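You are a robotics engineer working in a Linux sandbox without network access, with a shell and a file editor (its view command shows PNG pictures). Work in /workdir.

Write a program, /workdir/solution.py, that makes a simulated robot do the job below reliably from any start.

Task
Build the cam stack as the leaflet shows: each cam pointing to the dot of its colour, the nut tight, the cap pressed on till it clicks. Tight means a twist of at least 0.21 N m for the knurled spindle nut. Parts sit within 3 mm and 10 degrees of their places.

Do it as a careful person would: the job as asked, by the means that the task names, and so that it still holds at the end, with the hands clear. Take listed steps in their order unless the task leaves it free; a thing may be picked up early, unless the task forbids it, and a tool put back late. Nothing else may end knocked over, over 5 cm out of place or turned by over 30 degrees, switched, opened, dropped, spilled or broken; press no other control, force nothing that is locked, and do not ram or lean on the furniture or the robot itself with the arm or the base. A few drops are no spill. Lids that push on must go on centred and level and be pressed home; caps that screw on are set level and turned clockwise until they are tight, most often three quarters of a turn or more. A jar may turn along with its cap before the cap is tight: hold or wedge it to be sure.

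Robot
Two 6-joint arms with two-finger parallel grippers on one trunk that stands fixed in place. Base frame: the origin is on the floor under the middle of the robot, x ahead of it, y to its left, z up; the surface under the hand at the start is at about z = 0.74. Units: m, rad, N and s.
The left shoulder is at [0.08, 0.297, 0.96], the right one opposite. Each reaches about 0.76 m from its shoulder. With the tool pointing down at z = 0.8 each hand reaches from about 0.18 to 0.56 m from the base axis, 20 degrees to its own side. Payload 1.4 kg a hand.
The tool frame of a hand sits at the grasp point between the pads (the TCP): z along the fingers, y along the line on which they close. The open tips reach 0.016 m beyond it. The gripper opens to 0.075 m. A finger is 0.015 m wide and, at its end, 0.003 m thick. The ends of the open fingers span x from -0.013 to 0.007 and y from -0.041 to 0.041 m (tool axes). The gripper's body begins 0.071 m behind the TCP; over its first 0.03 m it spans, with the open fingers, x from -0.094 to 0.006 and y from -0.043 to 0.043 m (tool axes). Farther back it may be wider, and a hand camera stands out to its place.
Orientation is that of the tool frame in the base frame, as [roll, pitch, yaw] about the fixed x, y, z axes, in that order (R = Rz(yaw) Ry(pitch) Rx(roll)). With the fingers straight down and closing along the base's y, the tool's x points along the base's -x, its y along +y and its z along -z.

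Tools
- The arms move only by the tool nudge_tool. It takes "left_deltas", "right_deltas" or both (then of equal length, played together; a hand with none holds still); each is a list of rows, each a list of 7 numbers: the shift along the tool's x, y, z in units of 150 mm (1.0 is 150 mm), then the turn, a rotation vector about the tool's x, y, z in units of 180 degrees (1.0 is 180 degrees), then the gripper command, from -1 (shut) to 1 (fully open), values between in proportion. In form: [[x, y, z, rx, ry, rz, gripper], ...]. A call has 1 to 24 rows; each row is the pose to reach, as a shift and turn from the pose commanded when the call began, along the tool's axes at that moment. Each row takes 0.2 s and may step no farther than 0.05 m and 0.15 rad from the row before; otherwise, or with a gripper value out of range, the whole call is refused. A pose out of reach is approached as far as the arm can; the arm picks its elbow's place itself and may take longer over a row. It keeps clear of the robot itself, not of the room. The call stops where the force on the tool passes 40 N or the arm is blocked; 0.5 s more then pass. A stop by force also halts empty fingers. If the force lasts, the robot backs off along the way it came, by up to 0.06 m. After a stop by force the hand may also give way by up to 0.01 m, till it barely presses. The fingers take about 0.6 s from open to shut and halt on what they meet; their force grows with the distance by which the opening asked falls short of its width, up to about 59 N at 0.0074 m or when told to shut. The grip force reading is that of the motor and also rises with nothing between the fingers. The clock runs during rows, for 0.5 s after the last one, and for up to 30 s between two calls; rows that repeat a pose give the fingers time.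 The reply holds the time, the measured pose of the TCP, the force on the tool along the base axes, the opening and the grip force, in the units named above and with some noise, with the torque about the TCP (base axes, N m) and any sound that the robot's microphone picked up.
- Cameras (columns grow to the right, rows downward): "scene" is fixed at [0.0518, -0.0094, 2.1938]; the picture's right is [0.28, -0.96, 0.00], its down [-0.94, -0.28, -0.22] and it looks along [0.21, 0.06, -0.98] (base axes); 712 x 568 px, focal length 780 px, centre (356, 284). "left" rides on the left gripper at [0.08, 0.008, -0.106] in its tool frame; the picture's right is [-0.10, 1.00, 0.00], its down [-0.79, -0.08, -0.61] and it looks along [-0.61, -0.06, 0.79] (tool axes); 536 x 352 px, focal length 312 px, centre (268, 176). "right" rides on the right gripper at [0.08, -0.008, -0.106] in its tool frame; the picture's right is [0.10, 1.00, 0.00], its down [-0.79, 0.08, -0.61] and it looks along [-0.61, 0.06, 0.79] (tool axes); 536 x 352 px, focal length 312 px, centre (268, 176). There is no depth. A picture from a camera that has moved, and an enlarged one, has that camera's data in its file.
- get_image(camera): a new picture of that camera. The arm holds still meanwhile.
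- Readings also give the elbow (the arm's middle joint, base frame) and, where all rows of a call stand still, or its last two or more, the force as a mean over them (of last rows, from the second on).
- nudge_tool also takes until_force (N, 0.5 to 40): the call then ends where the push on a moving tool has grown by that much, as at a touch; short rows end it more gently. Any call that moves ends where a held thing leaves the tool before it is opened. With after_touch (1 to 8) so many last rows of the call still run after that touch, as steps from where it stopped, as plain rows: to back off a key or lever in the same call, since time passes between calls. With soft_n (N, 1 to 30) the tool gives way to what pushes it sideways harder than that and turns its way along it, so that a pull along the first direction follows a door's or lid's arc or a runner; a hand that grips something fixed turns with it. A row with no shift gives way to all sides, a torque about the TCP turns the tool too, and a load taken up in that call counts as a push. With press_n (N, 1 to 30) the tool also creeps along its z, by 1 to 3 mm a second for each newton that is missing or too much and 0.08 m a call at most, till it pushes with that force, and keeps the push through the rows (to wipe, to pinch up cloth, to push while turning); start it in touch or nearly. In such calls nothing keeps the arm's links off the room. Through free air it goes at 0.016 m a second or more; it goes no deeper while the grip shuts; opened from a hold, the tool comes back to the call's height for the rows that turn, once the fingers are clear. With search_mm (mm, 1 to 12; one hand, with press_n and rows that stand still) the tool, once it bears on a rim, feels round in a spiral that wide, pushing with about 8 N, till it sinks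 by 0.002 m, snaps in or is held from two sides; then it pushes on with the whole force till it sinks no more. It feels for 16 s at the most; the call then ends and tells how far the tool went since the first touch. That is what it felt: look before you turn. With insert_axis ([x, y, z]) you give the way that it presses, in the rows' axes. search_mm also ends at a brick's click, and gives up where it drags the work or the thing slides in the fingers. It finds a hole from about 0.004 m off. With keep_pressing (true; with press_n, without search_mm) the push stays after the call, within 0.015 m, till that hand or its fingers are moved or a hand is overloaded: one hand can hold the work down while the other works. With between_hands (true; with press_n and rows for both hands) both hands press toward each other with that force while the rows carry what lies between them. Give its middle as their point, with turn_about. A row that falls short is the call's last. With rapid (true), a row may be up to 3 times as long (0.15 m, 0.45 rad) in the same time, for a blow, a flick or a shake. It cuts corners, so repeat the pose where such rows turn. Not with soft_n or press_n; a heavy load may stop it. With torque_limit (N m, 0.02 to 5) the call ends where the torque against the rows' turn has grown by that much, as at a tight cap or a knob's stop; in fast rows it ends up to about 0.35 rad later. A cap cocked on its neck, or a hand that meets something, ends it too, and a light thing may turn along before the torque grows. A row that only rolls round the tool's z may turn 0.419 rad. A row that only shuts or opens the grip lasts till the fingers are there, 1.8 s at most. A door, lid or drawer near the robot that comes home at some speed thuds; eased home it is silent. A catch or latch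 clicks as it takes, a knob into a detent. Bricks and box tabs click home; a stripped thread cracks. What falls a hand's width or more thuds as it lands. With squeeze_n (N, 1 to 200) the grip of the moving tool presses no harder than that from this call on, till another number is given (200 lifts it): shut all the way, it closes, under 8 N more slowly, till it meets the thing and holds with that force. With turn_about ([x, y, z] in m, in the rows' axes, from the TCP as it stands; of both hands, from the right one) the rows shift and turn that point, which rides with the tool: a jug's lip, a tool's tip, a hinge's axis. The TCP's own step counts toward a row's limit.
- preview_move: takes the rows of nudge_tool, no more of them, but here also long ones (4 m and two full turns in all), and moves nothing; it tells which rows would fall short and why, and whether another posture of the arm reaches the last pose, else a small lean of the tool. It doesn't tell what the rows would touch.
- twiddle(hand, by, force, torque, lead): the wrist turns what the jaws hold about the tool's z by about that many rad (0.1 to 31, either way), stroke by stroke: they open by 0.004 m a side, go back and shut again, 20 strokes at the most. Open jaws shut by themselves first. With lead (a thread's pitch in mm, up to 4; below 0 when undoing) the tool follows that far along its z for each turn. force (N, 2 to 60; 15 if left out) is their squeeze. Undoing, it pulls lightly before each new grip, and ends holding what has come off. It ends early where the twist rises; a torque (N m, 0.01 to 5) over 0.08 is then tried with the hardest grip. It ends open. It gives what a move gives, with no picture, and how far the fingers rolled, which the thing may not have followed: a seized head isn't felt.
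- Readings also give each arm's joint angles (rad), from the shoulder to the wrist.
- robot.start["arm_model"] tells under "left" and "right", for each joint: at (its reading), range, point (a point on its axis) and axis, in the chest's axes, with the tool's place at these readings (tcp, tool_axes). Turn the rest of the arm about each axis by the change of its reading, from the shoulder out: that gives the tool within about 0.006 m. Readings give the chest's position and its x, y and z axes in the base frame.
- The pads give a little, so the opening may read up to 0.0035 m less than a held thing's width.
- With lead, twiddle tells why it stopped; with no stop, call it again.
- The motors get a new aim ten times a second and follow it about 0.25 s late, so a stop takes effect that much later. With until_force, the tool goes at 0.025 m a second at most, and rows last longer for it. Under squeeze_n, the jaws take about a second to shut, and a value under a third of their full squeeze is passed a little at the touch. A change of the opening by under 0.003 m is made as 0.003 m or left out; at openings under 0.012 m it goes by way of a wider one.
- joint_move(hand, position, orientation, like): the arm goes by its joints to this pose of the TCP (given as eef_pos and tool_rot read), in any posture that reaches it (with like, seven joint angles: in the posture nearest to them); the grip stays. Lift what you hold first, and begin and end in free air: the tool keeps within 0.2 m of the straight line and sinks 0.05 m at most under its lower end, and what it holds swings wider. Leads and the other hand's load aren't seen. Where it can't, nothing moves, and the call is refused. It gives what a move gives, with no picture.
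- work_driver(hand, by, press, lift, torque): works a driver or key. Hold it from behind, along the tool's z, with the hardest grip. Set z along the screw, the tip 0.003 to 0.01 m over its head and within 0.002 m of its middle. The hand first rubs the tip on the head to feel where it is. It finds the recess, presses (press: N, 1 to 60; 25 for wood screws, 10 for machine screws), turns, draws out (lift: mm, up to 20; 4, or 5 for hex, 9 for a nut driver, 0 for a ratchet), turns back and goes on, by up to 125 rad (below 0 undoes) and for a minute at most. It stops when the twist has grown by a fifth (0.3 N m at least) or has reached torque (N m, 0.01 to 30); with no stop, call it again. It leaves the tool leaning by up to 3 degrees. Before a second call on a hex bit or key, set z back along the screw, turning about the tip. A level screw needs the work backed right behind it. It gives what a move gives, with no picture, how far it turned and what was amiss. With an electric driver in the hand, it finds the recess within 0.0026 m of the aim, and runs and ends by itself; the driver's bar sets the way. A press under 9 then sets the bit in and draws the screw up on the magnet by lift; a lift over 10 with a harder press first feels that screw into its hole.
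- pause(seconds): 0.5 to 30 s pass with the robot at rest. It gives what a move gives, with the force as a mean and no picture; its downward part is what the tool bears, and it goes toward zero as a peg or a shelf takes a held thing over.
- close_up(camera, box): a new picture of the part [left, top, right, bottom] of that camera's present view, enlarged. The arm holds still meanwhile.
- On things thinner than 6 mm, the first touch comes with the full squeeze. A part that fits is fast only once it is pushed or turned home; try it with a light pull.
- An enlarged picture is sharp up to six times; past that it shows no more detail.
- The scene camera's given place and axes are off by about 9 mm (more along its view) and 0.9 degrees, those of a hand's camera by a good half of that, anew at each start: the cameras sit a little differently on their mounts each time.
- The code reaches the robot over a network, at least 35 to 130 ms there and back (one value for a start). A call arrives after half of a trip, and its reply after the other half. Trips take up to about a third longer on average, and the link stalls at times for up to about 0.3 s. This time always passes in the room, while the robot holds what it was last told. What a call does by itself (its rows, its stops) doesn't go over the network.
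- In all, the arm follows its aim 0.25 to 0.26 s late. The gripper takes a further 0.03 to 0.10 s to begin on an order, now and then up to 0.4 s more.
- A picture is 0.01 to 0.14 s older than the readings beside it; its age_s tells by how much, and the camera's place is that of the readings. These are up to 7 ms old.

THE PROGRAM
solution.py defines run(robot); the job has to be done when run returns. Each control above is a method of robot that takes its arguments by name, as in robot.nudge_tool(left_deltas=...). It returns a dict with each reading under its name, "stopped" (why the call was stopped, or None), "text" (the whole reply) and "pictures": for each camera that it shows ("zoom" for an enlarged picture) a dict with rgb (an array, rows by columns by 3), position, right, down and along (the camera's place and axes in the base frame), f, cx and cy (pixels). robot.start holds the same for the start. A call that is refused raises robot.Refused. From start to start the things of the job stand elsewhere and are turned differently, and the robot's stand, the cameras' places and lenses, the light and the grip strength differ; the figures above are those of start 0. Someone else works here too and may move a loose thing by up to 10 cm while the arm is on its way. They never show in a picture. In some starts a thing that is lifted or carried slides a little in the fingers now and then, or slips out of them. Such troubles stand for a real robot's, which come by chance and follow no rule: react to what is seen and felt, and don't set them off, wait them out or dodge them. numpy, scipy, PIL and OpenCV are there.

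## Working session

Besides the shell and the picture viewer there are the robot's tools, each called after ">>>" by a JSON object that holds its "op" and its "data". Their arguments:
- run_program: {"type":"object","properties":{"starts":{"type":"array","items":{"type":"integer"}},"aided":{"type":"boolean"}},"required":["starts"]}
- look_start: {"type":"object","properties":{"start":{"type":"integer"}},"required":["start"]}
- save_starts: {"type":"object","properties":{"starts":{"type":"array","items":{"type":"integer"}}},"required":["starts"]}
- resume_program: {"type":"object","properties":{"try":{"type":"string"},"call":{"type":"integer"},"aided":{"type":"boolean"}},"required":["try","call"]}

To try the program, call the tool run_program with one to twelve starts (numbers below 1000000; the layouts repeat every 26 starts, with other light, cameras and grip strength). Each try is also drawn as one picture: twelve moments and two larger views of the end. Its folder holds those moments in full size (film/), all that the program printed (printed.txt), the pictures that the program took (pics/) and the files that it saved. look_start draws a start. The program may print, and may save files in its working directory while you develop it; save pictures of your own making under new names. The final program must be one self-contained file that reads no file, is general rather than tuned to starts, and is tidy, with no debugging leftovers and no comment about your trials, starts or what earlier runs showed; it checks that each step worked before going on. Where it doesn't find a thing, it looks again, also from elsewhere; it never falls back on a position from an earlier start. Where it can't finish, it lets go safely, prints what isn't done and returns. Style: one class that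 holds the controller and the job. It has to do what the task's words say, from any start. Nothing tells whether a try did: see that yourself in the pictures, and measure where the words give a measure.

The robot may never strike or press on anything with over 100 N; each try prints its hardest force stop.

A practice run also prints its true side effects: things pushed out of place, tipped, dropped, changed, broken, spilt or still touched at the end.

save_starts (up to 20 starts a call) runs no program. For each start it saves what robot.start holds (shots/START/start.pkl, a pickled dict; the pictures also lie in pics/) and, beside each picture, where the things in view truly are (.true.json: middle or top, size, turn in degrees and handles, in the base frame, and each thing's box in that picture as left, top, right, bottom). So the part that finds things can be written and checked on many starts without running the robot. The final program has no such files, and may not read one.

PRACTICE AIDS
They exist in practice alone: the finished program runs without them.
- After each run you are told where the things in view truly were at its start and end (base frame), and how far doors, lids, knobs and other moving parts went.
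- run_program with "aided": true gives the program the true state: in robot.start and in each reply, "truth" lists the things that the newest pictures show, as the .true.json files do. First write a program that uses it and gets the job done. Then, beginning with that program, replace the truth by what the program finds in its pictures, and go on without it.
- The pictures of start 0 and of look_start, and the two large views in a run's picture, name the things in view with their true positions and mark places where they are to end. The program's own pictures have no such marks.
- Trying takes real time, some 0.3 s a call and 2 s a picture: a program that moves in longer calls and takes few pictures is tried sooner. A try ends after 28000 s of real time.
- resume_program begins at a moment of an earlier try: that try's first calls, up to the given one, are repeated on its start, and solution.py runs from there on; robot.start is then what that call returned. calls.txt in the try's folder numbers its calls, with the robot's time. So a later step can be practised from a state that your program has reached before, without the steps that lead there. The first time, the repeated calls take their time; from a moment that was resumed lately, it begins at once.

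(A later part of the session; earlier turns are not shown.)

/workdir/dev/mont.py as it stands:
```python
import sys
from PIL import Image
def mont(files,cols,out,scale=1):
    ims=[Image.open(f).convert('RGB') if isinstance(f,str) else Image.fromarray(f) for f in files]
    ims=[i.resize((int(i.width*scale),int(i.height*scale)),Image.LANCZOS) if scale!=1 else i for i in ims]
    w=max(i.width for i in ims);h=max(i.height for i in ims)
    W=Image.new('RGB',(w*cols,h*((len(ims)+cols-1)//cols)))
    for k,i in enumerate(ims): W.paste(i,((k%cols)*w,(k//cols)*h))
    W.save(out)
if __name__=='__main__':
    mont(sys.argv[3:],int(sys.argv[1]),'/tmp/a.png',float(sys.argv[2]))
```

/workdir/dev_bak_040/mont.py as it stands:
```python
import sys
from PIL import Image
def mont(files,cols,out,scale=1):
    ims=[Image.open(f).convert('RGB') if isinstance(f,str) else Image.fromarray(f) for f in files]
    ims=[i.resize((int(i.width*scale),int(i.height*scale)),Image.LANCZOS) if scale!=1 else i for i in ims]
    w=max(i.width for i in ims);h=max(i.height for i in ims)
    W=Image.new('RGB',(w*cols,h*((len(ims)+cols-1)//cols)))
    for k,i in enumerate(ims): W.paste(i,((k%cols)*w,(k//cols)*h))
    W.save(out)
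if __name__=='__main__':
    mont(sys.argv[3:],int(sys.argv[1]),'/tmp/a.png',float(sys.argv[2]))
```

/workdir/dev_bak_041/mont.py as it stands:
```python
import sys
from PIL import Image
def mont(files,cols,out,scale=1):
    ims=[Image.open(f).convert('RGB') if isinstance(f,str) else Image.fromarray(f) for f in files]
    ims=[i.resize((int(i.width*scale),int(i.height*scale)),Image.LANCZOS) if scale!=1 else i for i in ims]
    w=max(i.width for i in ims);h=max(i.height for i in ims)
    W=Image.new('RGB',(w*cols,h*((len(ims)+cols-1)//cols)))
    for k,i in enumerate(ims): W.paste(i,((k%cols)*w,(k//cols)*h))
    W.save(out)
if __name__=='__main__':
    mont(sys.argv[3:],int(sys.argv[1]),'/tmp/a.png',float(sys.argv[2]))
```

```bash
cd /workdir/runs; awk '$1>=105 && $1<=215' 043_start88/log.txt | cut -c1-190 | head -90
```

```text
 107   eased [0.5 0.2 0.1|-0.1 -0.1 0.0]
 107   centred [0.5 0.2 0.1|-0.1 -0.1 0.0]
 108   shut 22.4 pad [ 514.  -257.6  766. ] F [-0.1, -0.1, 2.9]
 108   gripped [ 3.3 -0.7 13.8]
 110    refit ring 0.88 [-0.5 1.3 -0.3|0.3 0.1 -0.1]
 110  picked True width 22.4 [ 4.7  0.1 13.9]
 110  place ring right slant 9 [ 4.7  0.1 13.9]
 112    refit ring 0.87 [0.3 0.4 -0.5|0.2 -0.1 -0.2]
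 112    learn right stand 0.70/0.55 [-1.1 1.6 1.6|-0.0 0.5 0.9] 
 114    refit ring 0.87 [0.0 -0.0 0.0|-0.1 -0.3 0.8]
 114    learn right stand 0.76/0.54 [1.5 -1.4 1.4|0.0 0.1 -0.1] 
 114   lined 3 [-1.1 0.5 -3.0|-0.1 -0.5 -0.2]
 115   slid to 167.5 [0.6 -0.6 -0.6|0.1 -0.2 0.1] F 2.4
 116   slid to 131.0 [-0.2 0.5 -0.3|-0.0 -0.0 -0.3] F 1.9
 117    refit ring 0.71 [0.1 0.1 -0.1|0.1 0.0 -0.2]
 117    learn right stand 0.75/0.53 [-0.1 0.4 0.4|-0.0 0.1 0.0] 
 118   lined 2 [-0.0 -0.2 -1.7|-0.4 0.0 0.8]
 119   slid to 117.0 [1.3 0.4 -0.5|0.2 -0.0 -0.4] F 3.5
 120   slid to 100.5 [-0.2 1.5 0.9|0.2 -0.2 0.1] F 2.5
 125    learn right stand 0.78/0.97 [0.8 -1.4 0.2|-0.1 -0.0 -0.0] 
 126 ON SPINDLE ring 0.82 [0.0 0.2 0.0|0.3 0.0 -0.2]
 126 DONE ring t 223
 126 neg not on spindle white 0.15 [0.1 -0.1 3.8|0.1 -0.0 -2.0]
 129   identify cam 0.46 ring 0.35 sleeve 0.30 nut 0.25 cap 0.25 [ 4.2 -2.9  8.6] tilt 77
 129    learn left table 0.74/1.00 [0.0 0.0 -7.6|0.0 0.0 0.0] 
 131   identify cam 0.48 ring 0.26 sleeve 0.22 nut 0.24 cap 0.25 [-4.2  4.7 -9.3] tilt 56
 131    learn left table 0.75/1.00 [0.0 0.0 4.0|0.0 0.0 0.0] 
 133   identify cam 0.57 ring 0.26 sleeve 0.19 nut 0.21 cap 0.27 [-5.2  5.9  5.8] tilt 125
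 133    learn left table 0.94/1.00 [0.0 0.0 -6.0|0.0 0.0 0.0] 
 135   identify cam 0.51 ring 0.29 sleeve 0.20 nut 0.28 cap 0.18 [ 3.9 -5.3 -6.4] tilt 56
 135    learn left table 0.80/1.00 [0.0 0.0 1.9|0.0 0.0 0.0] 
 137   identify cam 0.57 ring 0.27 sleeve 0.31 nut 0.22 cap 0.29 [-3.2  5.9  6.3] tilt 125
 137    learn left table 0.94/1.00 [0.0 0.0 -6.2|0.0 0.0 0.0] 
 139   identify cam 0.51 ring 0.29 sleeve 0.35 nut 0.20 cap 0.14 [ 2.8 -6.1 -6.3] tilt 56
 139    learn left table 0.80/1.00 [0.0 0.0 2.1|0.0 0.0 0.0] 
 141   identify cam 0.57 ring 0.29 sleeve 0.20 nut 0.21 cap 0.27 [-2.6  6.1  6.3] tilt 125
 141    learn left table 0.95/1.00 [0.0 0.0 -6.0|0.0 0.0 0.0] 
 143   identify cam 0.51 ring 0.28 sleeve 0.25 nut 0.27 cap 0.15 [ 2.6 -5.6 -6.2] tilt 56
 143    learn left table 0.80/1.00 [0.0 0.0 1.9|0.0 0.0 0.0] 
 145   identify cam 0.59 ring 0.26 sleeve 0.19 nut 0.21 cap 0.29 [-0.9  2.3  2.5] tilt 126
 145    learn left table 0.95/1.00 [0.0 0.0 -1.7|0.0 0.0 0.0] 
 147   identify cam 0.58 ring 0.29 sleeve 0.29 nut 0.18 cap 0.19 [-5.6  0.   1.8] tilt 127
 147    learn left table 0.97/1.00 [0.0 0.0 -1.9|0.0 0.0 0.0] 
 147 SETBACK RuntimeError('the white could not be picked up') fetch < advance < advance
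 152    learn left stand 0.78/1.00 [-0.2 1.1 -1.6|0.2 0.2 0.0] 
 154   identify cam 0.27 ring 0.37 sleeve 0.28 nut 0.27 cap 0.13 [-4.4  0.1 -6.6] tilt 112
 160   identify cam 0.59 ring 0.25 sleeve 0.28 nut 0.19 cap 0.29 [-2.5 -1.6  2.3] tilt 127
 160    learn left table 0.94/1.00 [0.0 0.0 -0.7|0.0 0.0 0.0] 
 162   identify cam 0.58 ring 0.29 sleeve 0.25 nut 0.17 cap 0.18 [-5.   0.5  2.1] tilt 128
 162    learn left table 0.96/1.00 [0.0 0.0 -1.8|0.0 0.0 0.0] 
 164   identify cam 0.45 ring 0.18 sleeve 0.20 nut 0.23 cap 0.20 [ 4.4 -0.7 -2.6] tilt 57
 164    learn left table 0.76/0.95 [0.0 0.0 0.7|0.0 0.0 0.0] 
 166   identify cam 0.56 ring 0.37 sleeve 0.26 nut 0.27 cap 0.27 [ 0.1 -1.5 -1.9] tilt 55
 166    learn left table 0.87/1.00 [0.0 0.0 1.6|0.0 0.0 0.0] 
 168   identify cam 0.58 ring 0.25 sleeve 0.29 nut 0.17 cap 0.29 [0.9 1.5 2.6] tilt 126
 168    learn left table 0.93/1.00 [0.0 0.0 -0.5|0.0 0.0 0.0] 
 170   identify cam 0.58 ring 0.28 sleeve 0.16 nut 0.15 cap 0.18 [-6.3  1.4  2. ] tilt 127
 170    learn left table 0.97/1.00 [0.0 0.0 -1.9|0.0 0.0 0.0] 
 172   identify cam 0.48 ring 0.38 sleeve 0.34 nut 0.28 cap 0.24 [ 3.9 -1.5 -4.5] tilt 56
 172    learn left table 0.74/1.00 [0.0 0.0 1.9|0.0 0.0 0.0] 
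 174   identify cam 0.59 ring 0.26 sleeve 0.23 nut 0.19 cap 0.28 [0.3 1.7 2.4] tilt 126
 174    learn left table 0.95/1.00 [0.0 0.0 -1.1|0.0 0.0 0.0] 
 176   identify cam 0.58 ring 0.28 sleeve 0.29 nut 0.19 cap 0.19 [-5.6  0.6  2. ] tilt 127
 176    learn left table 0.97/1.00 [0.0 0.0 -2.0|0.0 0.0 0.0] 
 176 SETBACK RuntimeError('the white could not be picked up') fetch < advance < advance
 181    learn left stand 0.77/1.00 [0.6 0.5 -0.9|0.1 0.0 0.0] 
 183   identify cam 0.59 ring 0.29 sleeve 0.27 nut 0.17 cap 0.29 [ 2.4  0.5 -0.2] tilt 128
 183    learn left table 0.97/1.00 [0.0 0.0 -0.2|0.0 0.0 0.0] 
 185   identify cam 0.53 ring 0.32 sleeve 0.30 nut 0.32 cap 0.29 [ 1.6 -2.7 -4.3] tilt 56
 185    learn left table 0.78/1.00 [0.0 0.0 0.3|0.0 0.0 0.0] 
 187   identify cam 0.60 ring 0.27 sleeve 0.24 nut 0.20 cap 0.31 [0.9 2.  2.5] tilt 126
 187    learn left table 0.96/1.00 [0.0 0.0 -1.0|0.0 0.0 0.0] 
 189   identify cam 0.58 ring 0.28 sleeve 0.21 nut 0.13 cap 0.19 [-5.8  0.8  2. ] tilt 127
 189    learn left table 0.97/1.00 [0.0 0.0 -2.1|0.0 0.0 0.0] 
 190  pick cam left  cost 6.4 tilt 34 span 9 elbow 2.65 [392.6 123.7 757.1]
 192    refit cam 0.74 [7.6 -6.4 -3.1|-3.7 -13.4 8.3]
 192    learn left table 0.74/1.00 [0.0 0.0 -2.9|0.0 0.0 0.0] 
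 194   eased [2.3 0.1 3.3|-0.1 -0.6 0.1]
 196   centred [-0.5 1.6 -0.8|0.7 0.7 0.6]
 197   shut 7.7 pad [382.5 126.9 761.2] F [1.1, -0.7, 0.4]
 197   gripped [-5.9 -1.3 27.2]
 198  picked True width 7.7 [-5.9  0.  27.2]
 198  stage
 206   identify cam 0.71 ring 0.18 sleeve 0.30 nut 0.33 cap 0.27 [-5.7  3.4  0.6] tilt 2
 206    learn left table 0.72/1.00 [0.0 0.0 -1.3|0.0 0.0 0.0] 
 208   identify cam 0.63 ring 0.18 sleeve 0.15 nut 0.19 cap 0.25 [-2.  -0.8 -0.1] tilt 2
 208    learn left table 0.64/1.00 [0.0 0.0 -1.2|0.0 0.0 0.0] 
 209  pick cam left  cost 1.6 tilt -2 span 36 elbow 1.81 [344.6 469.4 745.1]
 211    refit cam 0.77 [0.8 0.8 -1.2|-0.3 0.5 -0.3]
 211    learn left table 0.77/1.00 [0.0 0.0 -1.0|0.0 0.0 0.0] 
```

```bash
cd /workdir/dev; grep -n "    def " job.py | head -100; wc -l *.py | tail -1; wc -l g.py job.py m1.py v1.py v2.py v3.py
```

```text
4:    def draw_back(self, arm, targets):
11:    def rise(self, arm, height):
17:    def check_stand(self, arm, swing=0.0):
24:    def bring_stand(self):
38:    def tow(self, arm, entry, start, end):
57:    def settle(self, view, part):
64:    def fit_boards(self, view, place):
76:    def inspect(self, arm, part):
89:    def visit(self, part, swing=0.0):
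96:    def wanted(self):
102:    def hunt(self):
116:    def choose_way(self, part, present, misses):
123:    def fetch(self):
145:    def look_closely(self, arm, kind, pose):
148:    def refit(self, view, kind, pose, prior=ROUGH_PRIOR):
158:    def close_in(self, part, plan):
169:    def ease_to(self, arm, pose):
177:    def centre_pads(self, arm, pose):
182:    def nudge(self, part, plan):
194:    def pick(self, part, plan):
208:    def lift(self, arm, part, span):
223:    def squared(self, turn):
227:    def measure_held(self, arm, view=None):
242:    def let_go(self, arm):
247:    def put_down(self, arm, pose, rest):
256:    def stage(self, arm):
264:    def line_up(self, arm, azimuth, height, allowed, offset):
285:    def height_on_stand(self, arm):
288:    def slide_to(self, arm, pose, height):
293:    def slip_over(self, arm, azimuth, ledge, allowed):
303:    def place(self, arm, yaw):
314:    def sight_height(self, arm, heights):
324:    def find_on_spindle(self, arm):
337:    def in_place(self, pose):
342:    def add_to_assembly(self):
355:    def take_off(self, arm, pose):
368:    def upright(self, arm, height, swing=0.0, lean=None):
373:    def straddle(self, height, radius):
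375:        def cost(arm, lean, height, swings):
392:    def swivel(self, arm, height, swing, free=False):
401:    def take_nut(self, arm, height, swing, look):
419:    def run_down(self, arm, height):
432:    def tighten(self, arm, height):
446:    def screw_nut(self, height):
455:    def withdraw(self, arm):
462:    def press_cap(self, arm):
474:    def deliver(self, arm):
485:    def check_step(self, arm):
503:    def advance(self):
514:    def look_around(self, arm, place):
521:    def get_clear(self, arm):
533:    def recover(self):
545:    def finish(self):
554:    def attempt(self, action):
563:    def run(self):
  5692 total
   411 g.py
   571 job.py
   202 m1.py
   176 v1.py
   122 v2.py
   368 v3.py
  1850 total
```

```bash
cd /workdir/dev; cat rp.py; cat dbg.py | head -120
```

```text
"""replay helpers: a checkpoint with a fake robot that serves the pictures of a call"""
from off import *
from PIL import Image
import off
class Fake:
    def __init__(s,folder): s.folder=folder; s.call=None
    def pic(s,camera):
        calls=[int(l.split()[0]) for l in open(s.folder+'/calls.txt') if 'image' in l or 'close_up' in l]
        f=sorted(glob.glob(s.folder+'/pics/*.png'),key=lambda f:int(os.path.basename(f).split('_')[0]))[3:][calls.index(s.call)]
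        j=json.load(open(f[:-4]+'.json')); j['rgb']=np.asarray(Image.open(f).convert('RGB')); return j
    def get_image(s,camera): return dict(pictures={camera:s.pic(camera)})
    def close_up(s,camera,box): return dict(pictures={'zoom':s.pic(camera)})
def ck(folder,call):
    folder='/workdir/runs/'+folder
    f=[f for f in sorted(glob.glob(folder+'/ck_*')) if int(f.split('ck_')[1][:4])<=call][-1]
    J=CamStacker.__new__(CamStacker); vars(J).update(pickle.load(open(f,'rb')))
    if off.KINDS is None: off.KINDS=J.make_kinds()
    for k,n in zip(J.kinds.values(),off.KINDS.values()): vars(k).update(vars(n))
    J.robot=Fake(folder); J.board=J.board_shape(); vars(J).setdefault('surveys',1); vars(J).setdefault('fumbles',0); return J
def view_at(J,call,arm,width=None):
    arm=J.arms[arm=='right']; J.robot.call=call; pic=J.robot.pic(arm.name)
    e=J.errors.copy(); J.errors[:]=0
    arm.joints=J.solve(arm,J.read_camera(pic)@inverse(arm.mount),-1); J.errors=e
    if width is not None: arm.width=width
    return J.look(arm)
def show(ims,cols=3):
    ims=list(ims)+[np.zeros_like(ims[0])]*(-len(ims)%cols)
    Image.fromarray(np.vstack([np.hstack(ims[k:k+cols]) for k in range(0,len(ims),cols)])).save('/tmp/a.png')


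import pickle, time, traceback, functools
from PIL import Image
np.set_printoptions(precision=1, suppress=True, linewidth=200)
class Spy:
    def __init__(s, robot):
        s.r = robot; s.start = robot.start; s.Refused = robot.Refused; s.last = robot.start.get('truth'); s.n = 0; s.t = 0
    def __getattr__(s, name):
        def call(**k):
            r = getattr(s.r, name)(**k); s.n += 1; s.t = r.get('time', s.t)
            if r.get('truth'): s.last = r['truth']
            if r.get('stopped'): log('  STOPPED', s.n, r['stopped'])
            for line in r.get('text', '').split('\n'):
                if 'out of reach' in line: log('  REACH', s.n, line[:200])
                if name == 'nudge_tool' and not line.startswith(('left', 'right', 'chest', 'time', 'stop')): log('  TEXT', s.n, line[:150])
            return r
        return call
LOG = open('log.txt', 'w')
def log(*a):
    print(*a, file=LOG, flush=True)
def slim(view):
    return dict(rgb=view.rgb, f=view.f, centre=view.centre, pose=view.pose, free=np.packbits(view.free), arm=view.arm.name, joints=view.joints, cast=view.arm.cast)
def six(e):
    return '[%.1f %.1f %.1f|%.1f %.1f %.1f]' % (*(e[:3] * 1e3), *(e[3:] / DEG))
class Dbg(CamStacker):
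    truths = []
    def say(s, *a): log('%4d' % s.robot.n, *a)
    def snap(s, view, items, tag, others=()):
        im = np.ascontiguousarray(view.rgb).astype(np.uint8).copy()
        for shape, pose in items:
            idx, rim = s.visible(shape, pose, view.pose[:3, 3], others)
            px, n, l, j, ins = s.outline(view, shape, pose, idx)
            for p, r in zip(px[ins], rim[ins]): cv2.circle(im, tuple(np.rint(p * 16).astype(int)), 8, (255, 0, 255) if r else (0, 255, 255), -1, cv2.LINE_AA, 4)
        cv2.putText(im, '%d %s' % (s.robot.n, tag), (3, 14), 0, .5, (255, 255, 255))
        Image.fromarray(im).save('d%04d_%s.jpg' % (s.robot.n, tag.split()[0]), quality=85)
    def drive(s, arm, aims, **o):
        ok = super().drive(arm, aims, **o)
        if np.abs(arm.joints - aims[-1]).max() > 0.12 and not arm.push: s.say('  ASTRAY', len(aims), (arm.joints - aims[-1]) / DEG, [l for l in s.reply['text'].split('\n') if not l.startswith(('left_', 'right_', 'chest'))])
        return ok
    def checkpoint(s, tag):
        state = {k: v for k, v in vars(s).items() if k not in ('robot', 'reply', 'last_view', 'verbose', 'setbacks')}
        for k in s.kinds.values(): k.t, k.templates = k.templates, None
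        ts = [vars(k).pop('t') for k in s.kinds.values()]
        pickle.dump(state, open('ck_%04d_%s.pkl' % (s.robot.n, tag), 'wb'))
        for k, t in zip(s.kinds.values(), ts): k.templates = t
    @classmethod
    def restore(cls, robot, path):
        s = cls.__new__(cls); vars(s).update(pickle.load(open(path, 'rb'))); s.robot = Spy(robot); s.reply = robot.start
        vars(s).setdefault('surveys', 1); vars(s).setdefault('fumbles', 0); s.board = s.board_shape()
        for k, new in zip(s.kinds.values(), s.make_kinds().values()): vars(k).update(vars(new))
        for a in s.arms: vars(a).setdefault('lean', 0); a.held and vars(a.held).setdefault('span', 2 * a.held.kind.radius)
        s.robot.n = int(path.split('ck_')[-1][:4]); return s
    def advance(s):
        s.checkpoint('%d%s' % (len(s.stacked), 'h' if s.hand.held else 'u' if s.unchecked else '')); super().advance()
    def recover(s):
        s.checkpoint('%dr' % len(s.stacked)); super().recover()
    def attempt(s, action):
        def wrapped():
            try: action()
            except Exception as e:
                s.say('SETBACK', repr(e), ' < '.join(f.name for f in traceback.extract_tb(e.__traceback__)[:0:-1]))
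                if not isinstance(e, Trouble): log(traceback.format_exc())
                s.setbacks = getattr(s, 'setbacks', 0) + 1
                if s.setbacks > 5: raise SystemExit
                raise
        return super().attempt(wrapped)
    def add_to_assembly(s):
        super().add_to_assembly()
        s.say('DONE', ORDER[len(s.stacked) - 1], 't %.0f' % s.robot.t)
        if len(s.stacked) < 14 and s.last_view is not None:
            look = s.look; s.look = lambda *a: s.last_view; s.negative = True
            kind, seat = s.seat(); ledge = LEDGES[kind.name] + kind.half
            try: s.sight_height(s.hand, np.r_[np.arange(seat[2, 3], min(ledge, seat[2, 3] + 0.012), 0.005)])
            finally: del s.look; s.negative = False
    negative = False
    last_view = None
    def map_table(s, views):
        first = s.bare is None
        super().map_table(views)
        if first:
            pickle.dump(dict(views=[slim(v) for v in views], errors=s.errors, doubt=s.doubt, truths=s.truths, start=s.robot.start, joints=[a.joints for a in s.arms]), open('state.pkl', 'wb'))
    def look(s, arm, points=None, pad=12):
        v = super().look(arm, points, pad); s.truths.append(s.robot.last); s.last_view = v; return v
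    def learn(s, view, found, target, expected=None, loose=np.zeros(6)):
        views = [view]
        e = gap(found.pose, s.stand if target == 'stand' else expected)
        ok = super().learn(view, found, target, expected, loose)
        s.say('   learn', views[0].arm.name, target, '%.2f/%.2f' % (found.score, found.seen), six(e), '' if ok else 'REJECTED')
        if target == 'stand': s.snap(views[0], [(s.assembly, s.stand)] + s.screens(views[0].arm), 'stand %.2f' % found.score, s.screens(views[0].arm))
        return ok
    def track_stand(s, view, pose=None):
        ok = super().track_stand(view, pose); views = [view]
        if not ok: s.say('   track FAILED'); s.snap(views[0], [(s.assembly, s.stand)], 'trackfail')
        return ok
    def refit(s, view, kind, pose, prior=ROUGH_PRIOR):
        f = super().refit(view, kind, pose, prior)
        s.say('   refit', kind.name, '%.2f' % f.score, six(gap(f.pose, pose))); s.snap(view, [(kind.shape, f.pose)], 'refit %.2f' % f.score); return f
    def identify(s, view, point, names, slack, pixels=None):
        p = super().identify(view, point, names, slack, pixels)
        if pixels is None:
            s.say('  identify', ' '.join('%s %.2f' % (n, g.merit) for n, g in p.guesses.items()), (s.middle(p) - point) * 1e3, 'tilt %.0f' % (np.arccos(p.pose[2, 2]) / DEG))
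            s.snap(view, [(p.kind.shape, p.found.pose)] + [(s.board_shape(), b) for b in s.boards], 'ident %s %.2f' % (p.kind.name, p.merit))
        return p
    def pick(s, part, plan):
        s.say(' pick', part.kind.name, plan.arm.name, 'LEEWAY %.0f' % (plan.leeway * 1e3) if plan.leeway else '', 'cost %.1f tilt %.0f span %.0f elbow %.2f' % (plan.cost, np.arcsin(-plan.pose[2, 0]) / DEG, plan.span * 1e3, s.solve(plan.arm, plan.pose, -1)[2]), part.pose[:3, 3] * 1e3)
        ok = super().pick(part, plan); s.say(' picked', ok, 'width %.1f' % (plan.arm.width * 1e3), plan.arm.held.grasp[:3, 3] * 1e3 if ok else ''); return ok
    def nudge(s, part, plan):
        s.say(' NUDGE', part.kind.name, plan.arm.name, 'cost %.1f tilt %.0f' % (plan.cost, np.arcsin(-plan.pose[2, 0]) / DEG), part.pose[:3, 3] * 1e3, plan.slide * 1e3); super().nudge(part, plan)
    def set_grip(s, arm, opening, **o):
        super().set_grip(arm, opening, **o)
        if opening == 0 and not s.unchecked: s.say('  shut %.1f' % (arm.width * 1e3), 'pad', apply(s.tool(arm), PAD) * 1e3, 'F', s.reply[arm.name + '_wrist_force'])
    def ease_to(s, arm, pose):
        ok = super().ease_to(arm, pose); s.say('  eased' if ok else '  BLOCKED', six(gap(s.tool(arm), pose))); return ok
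    def centre_pads(s, arm, pose):
        ok = super().centre_pads(arm, pose); s.say('  centred' if ok else '  BLOCKED centre', six(gap(s.tool(arm) @ frame(PAD), pose @ frame(PAD)))); return ok
    def lift(s, arm, part, span):
        s.say('  gripped', (inverse(s.tool(arm)) @ part.pose)[:3, 3] * 1e3); ok = super().lift(arm, part, span)
        if not ok: s.say('PUT BACK')
        return ok
```

```bash
cd /workdir/dev; sed -n 50,262p job.py
```

```text
            self.follow(arm, [arm.joints])
            self.errors[-3:-1] += (self.tool(arm) - before)[:2, 3]
        self.forget([-3, -2, -1], [0.01, 0.01, 0.15])
        self.set_grip(arm, 0.045)
        self.draw_back(arm, [frame(self.tool(arm)[:3, 3] + entry[:3, 3] - start[:3, 3], self.tool(arm)[:3, :3])])
        arm.opening = OPEN

    def settle(self, view, part):
        """Learns the hand's height from a part that rests on the table or a board, and notes where the part is."""
        lowest = apply(part.found.pose, part.kind.shape.points)[:, 2].min()
        expected = raised(part.found.pose, apply(part.pose, part.kind.shape.points)[:, 2].min() - lowest)
        self.learn(view, part.found, 'table', expected, np.array([1, 1, 0.0005, 1, 1, 1]))
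        part.pose = part.guesses[part.kind.name].pose = self.set_down(view, part.kind, part.found.pose)

    def fit_boards(self, view, place):
        """Corrects where the boards near the place are, from their edges in the view."""
        belief = certainty(0.006, 0.006, 1e-4, 1e-4, 1e-4, 0.015)
        shifts = sorted(itertools.product(np.arange(-2, 3) * 0.01, repeat=2), key=np.linalg.norm)
        for k, board in enumerate(self.boards):
            for shift in shifts if self.distances(place, [(board, BOARD)]) < 0.06 else []:
                guess = board @ frame([*shift, 0])
                found = self.fit([view], self.board, guess, (view.f / 32, view.f / 50, 5, 3, 2), prior=(guess, belief))
                if found.score > 0.5 and found.info[0, 0] + found.info[1, 1] > 0.0005 ** -2:
                    self.boards[k] = found.pose
                    break

    def inspect(self, arm, part):
        """Takes a near look at a listed part and lists what is really there."""
        view = self.look(arm)
        self.fit_boards(view, self.middle(part))
        self.parts = [other for other in self.parts if other is not part]
        seen = self.identify(view, self.middle(part), self.kinds, 0.02)
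        if seen.merit > (0.32 if seen.kind is part.kind is self.kinds['cap'] else 0.42):
            self.settle(view, seen)
            self.note_part(seen)
            return seen
        self.look_around(arm, self.middle(part))
        return None

    def visit(self, part, swing=0.0):
        """Brings the camera of the nearer arm to the part. Returns that arm."""
        arm = self.arms[int(part.pose[1, 3] < 0)]
        self.take_turn(arm)
        self.face(arm, self.middle(part), 0.2, swing)
        return arm

    def wanted(self):
        """The listed part to take next; of like parts the one nearest to the stand."""
        names = ORDER[len(self.stacked):]
        parts = [part for name, part in zip(names, self.allot()) if name == names[0] and part is not None]
        return min(parts, key=lambda part: np.linalg.norm(part.pose[:3, 3] - self.stand[:3, 3]), default=None)

    def hunt(self):
        """Looks for the next part among the doubtful entries of the list, and then all over the table."""
        for afresh in (False, True):
            if afresh:
                self.survey()
            allotted = self.allot()
            doubtful = [part for part in self.parts if not any(part is other for other in allotted)]
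            for part in sorted(doubtful, key=lambda part: -part.merit)[:3]:
                if self.wanted() is None:
                    self.inspect(self.visit(part), part)
            if self.wanted() is not None:
                return self.wanted()
        raise Trouble('the %s is not to be seen' % ORDER[len(self.stacked)])

    def choose_way(self, part, present, misses):
        """A roomy grasp if there is one and it has not failed, else a slide into the open, else a close grasp."""
        plan = self.plan_pick(part, present)
        if plan is None or misses >= 2:
            plan = self.plan_nudge(part, present) or plan
        return plan or self.plan_pick(part, present, 0.002) or self.plan_pick(part, present, 0.004)

    def fetch(self):
        """Finds the next part and picks it up; one that the fingers cannot get at is first slid into the open."""
        arm, seen, misses = None, None, 0
        for attempt in range(10):
            part = self.wanted() or self.hunt()
            plan = self.choose_way(part, arm if part is seen else None, misses)
            if plan is None:
                arm = self.visit(part, (attempt % 3 - 1) * 45 * DEG)
            else:
                arm, away = plan.arm, np.linalg.norm((plan.hover - plan.arm.joints) * LEVERS)
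                arm.opening = plan.opening
                self.take_turn(arm)
                self.travel(arm, plan.hover)
                if part is seen and away < 0.1:
                    if plan.slide is not None:
                        self.nudge(part, plan)
                    elif self.pick(part, plan):
                        return
                    misses = misses + 1 if plan.slide is None else 0
            seen = self.inspect(arm, part)
        raise Trouble('the %s could not be picked up' % ORDER[len(self.stacked)])

    def look_closely(self, arm, kind, pose):
        return self.look(arm, apply(pose, kind.shape.points[::9]), 22)

    def refit(self, view, kind, pose, prior=ROUGH_PRIOR):
        """Fits a part that is near the pose, and searches more widely if it does not fit well there."""
        screens = [(self.board, board) for board in self.boards if apply(pose, kind.shape.points)[:, 2].min() < TABLE + BOARD[2]]
        found = self.fit([view], kind.shape, pose, (10, 7, 5, 3, 2, 1.5, 1.2), screens, (pose, prior))
        if found.score < 0.62:
            other = self.search(view, kind, apply(pose, kind.shape.middle), lying=view.arm.held is None)
            if other.score * other.merit > found.score + 0.05:
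                return other
        return found

    def close_in(self, part, plan):
        """Goes halfway down to the part and measures it again. Tells whether it was there."""
        self.glide(plan.arm, self.backed(plan.pose, 0.022))
        view = self.look_closely(plan.arm, part.kind, part.pose)
        part.found = self.refit(view, part.kind, part.pose)
        if part.found.score > 0.35 and self.unchecked:
            part.pose = part.found.pose
        elif part.found.score > 0.35:
            self.settle(view, part)
        return part.found.score > 0.35

    def ease_to(self, arm, pose):
        """Brings the fingers exactly to a pose close above the table. Tells whether nothing stood in their way."""
        self.glide(arm, self.backed(pose, 0.005), 0.012)
        if self.tool(arm)[2, 3] > pose[2, 3] + 0.012:
            return False
        self.trim(arm, self.backed(pose, 0.005), PAD, np.array([0.001, 0.001, 0.002, 0.03, 0.03, 0.04]), 2)
        return self.glide(arm, pose, 0.008)

    def centre_pads(self, arm, pose):
        """Trims the pads into their place beside a part. Tells whether they are near enough to it to shut."""
        self.trim(arm, pose, PAD, np.array([0.0012, 0.0012, 0.0008, 0.04, 0.04, 0.05]), 2)
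        return np.linalg.norm(apply(self.tool(arm), PAD) - apply(pose, PAD)) < 0.005

    def nudge(self, part, plan):
        """Hooks the part with the shut fingertips and slides it along."""
        arm, place = plan.arm, part.pose[:3, 3]
        if self.close_in(part, plan):
            pose = frame(plan.pose[:3, 3] + part.pose[:3, 3] - place, plan.pose[:3, :3])
            self.set_grip(arm, 0)
            if self.ease_to(arm, pose):
                self.glide(arm, frame(pose[:3, 3] + plan.slide, pose[:3, :3]), 0.006)
                part.pose = frame(part.pose[:3, 3] + plan.slide, part.pose[:3, :3])
        self.draw_back(arm, [self.backed(self.tool(arm), APPROACH), self.backed(self.tool(arm), 0.03)])
        self.set_grip(arm, plan.opening)

    def pick(self, part, plan):
        """Goes down to the part, grips it and lifts it. Tells whether the hand holds it."""
        arm, hover = plan.arm, self.backed(plan.pose, APPROACH)
        there = self.close_in(part, plan)
        turn = self.squared(part.pose[:3, :3].T @ self.tool(arm)[:3, :3])
        plan = there and (self.snug(arm, part, turn, plan.leeway) or self.snug(arm, part, turn, plan.leeway + 0.001))
        if plan and self.ease_to(arm, plan.pose) and self.centre_pads(arm, plan.pose):
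            self.set_grip(arm, 0)
            if abs(arm.width + 0.001 - plan.span) < 0.005:
                return self.lift(arm, part, plan.span)
            self.set_grip(arm, plan.opening)
        self.draw_back(arm, [hover, self.backed(self.tool(arm), 0.03)])
        return False

    def lift(self, arm, part, span):
        """Lifts the gripped part, and puts it back if it hangs at the very edge of the pads. Tells whether it was kept."""
        tool, kind = self.tool(arm), part.kind
        grasp = inverse(tool) @ part.pose
        grasp[1, 3] = 0
        held = Record(kind=kind, span=span, grasp=self.face_up(kind, grasp), name=ORDER[len(self.stacked)], tint=part.tint)
        arm.held = held
        self.parts = [other for other in self.parts if other is not part]
        self.rise(arm, APPROACH)
        if self.measure_held(arm) and not self.unchecked and self.fumbles < 2:
            if self.cover(apply(held.grasp, self.contact(kind, held.grasp[:3, :3].T)[0])) < 0.15:
                self.fumbles += 1
                self.put_down(arm, raised(tool, 0.002), part.pose)
        return arm.held is not None

    def squared(self, turn):
        """The nearest turn of the tool, in a part's axes, that closes along the part's axis or square to it."""
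        return turn_onto(turn[:, 1], turn[:, 1] * (UP if self.pinched(turn.T) else 1 - UP)) @ turn

    def measure_held(self, arm, view=None):
        """Measures how the part sits in the fingers."""
        held = arm.held
        if arm.width < held.span / 2:
            raise Trouble('the %s slipped out' % held.name)
        if self.pinched(held.grasp):
            return False
        view = view or self.look_closely(arm, held.kind, self.tool(arm) @ held.grasp)
        tool = self.tool(arm, view.joints)
        axes = np.kron(np.eye(2), tool[:3, :3])
        found = self.refit(view, held.kind, tool @ held.grasp, axes @ certainty(0.003, 0.002, 0.003, 0.03, 0.2, 0.2) @ axes.T)
        if found.score > 0.3:
            held.grasp = self.face_up(held.kind, inverse(tool) @ found.pose)
        return found.score > 0.3

    def let_go(self, arm):
        self.follow(arm, [arm.joints])
        self.set_grip(arm, arm.width + GAPE + 0.002)
        arm.held = None

    def put_down(self, arm, pose, rest):
        """Lowers the hand to the pose and leaves its part there, to come to rest as given."""
        self.glide(arm, raised(pose, 0.008), 0.015)
        self.glide(arm, raised(pose, -0.001), 0.005)
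        part = Record(kind=arm.held.kind, pose=rest, merit=1.0, tint=arm.held.tint)
        self.let_go(arm)
        self.note_part(Record(**vars(part), guesses={part.kind.name: part}))
        self.draw_back(arm, [self.backed(self.tool(arm), APPROACH)])

    def stage(self, arm):
        """Sets the held part down on a free spot, from where it can be gripped better."""
        pose, rest = self.plan_stage(arm)
        self.travel(arm, self.solve(arm, raised(pose, APPROACH)))
        self.put_down(arm, pose, rest)

    # ------------------------------------------------------------------ stacking
```

```bash
cd /workdir/runs; python3 ../dev/mont.py 3 1 043_start78/d0283_ident.jpg 043_start78/d0286_refit.jpg 043_start78/d0288_ident.jpg 043_start78/d0294_ident.jpg 043_start78/d0297_refit.jpg 043_start78/d0299_ident.jpg 043_start88/d0129_ident.jpg 043_start88/d0133_ident.jpg 043_start88/d0135_ident.jpg
```

```text
(no output)
```

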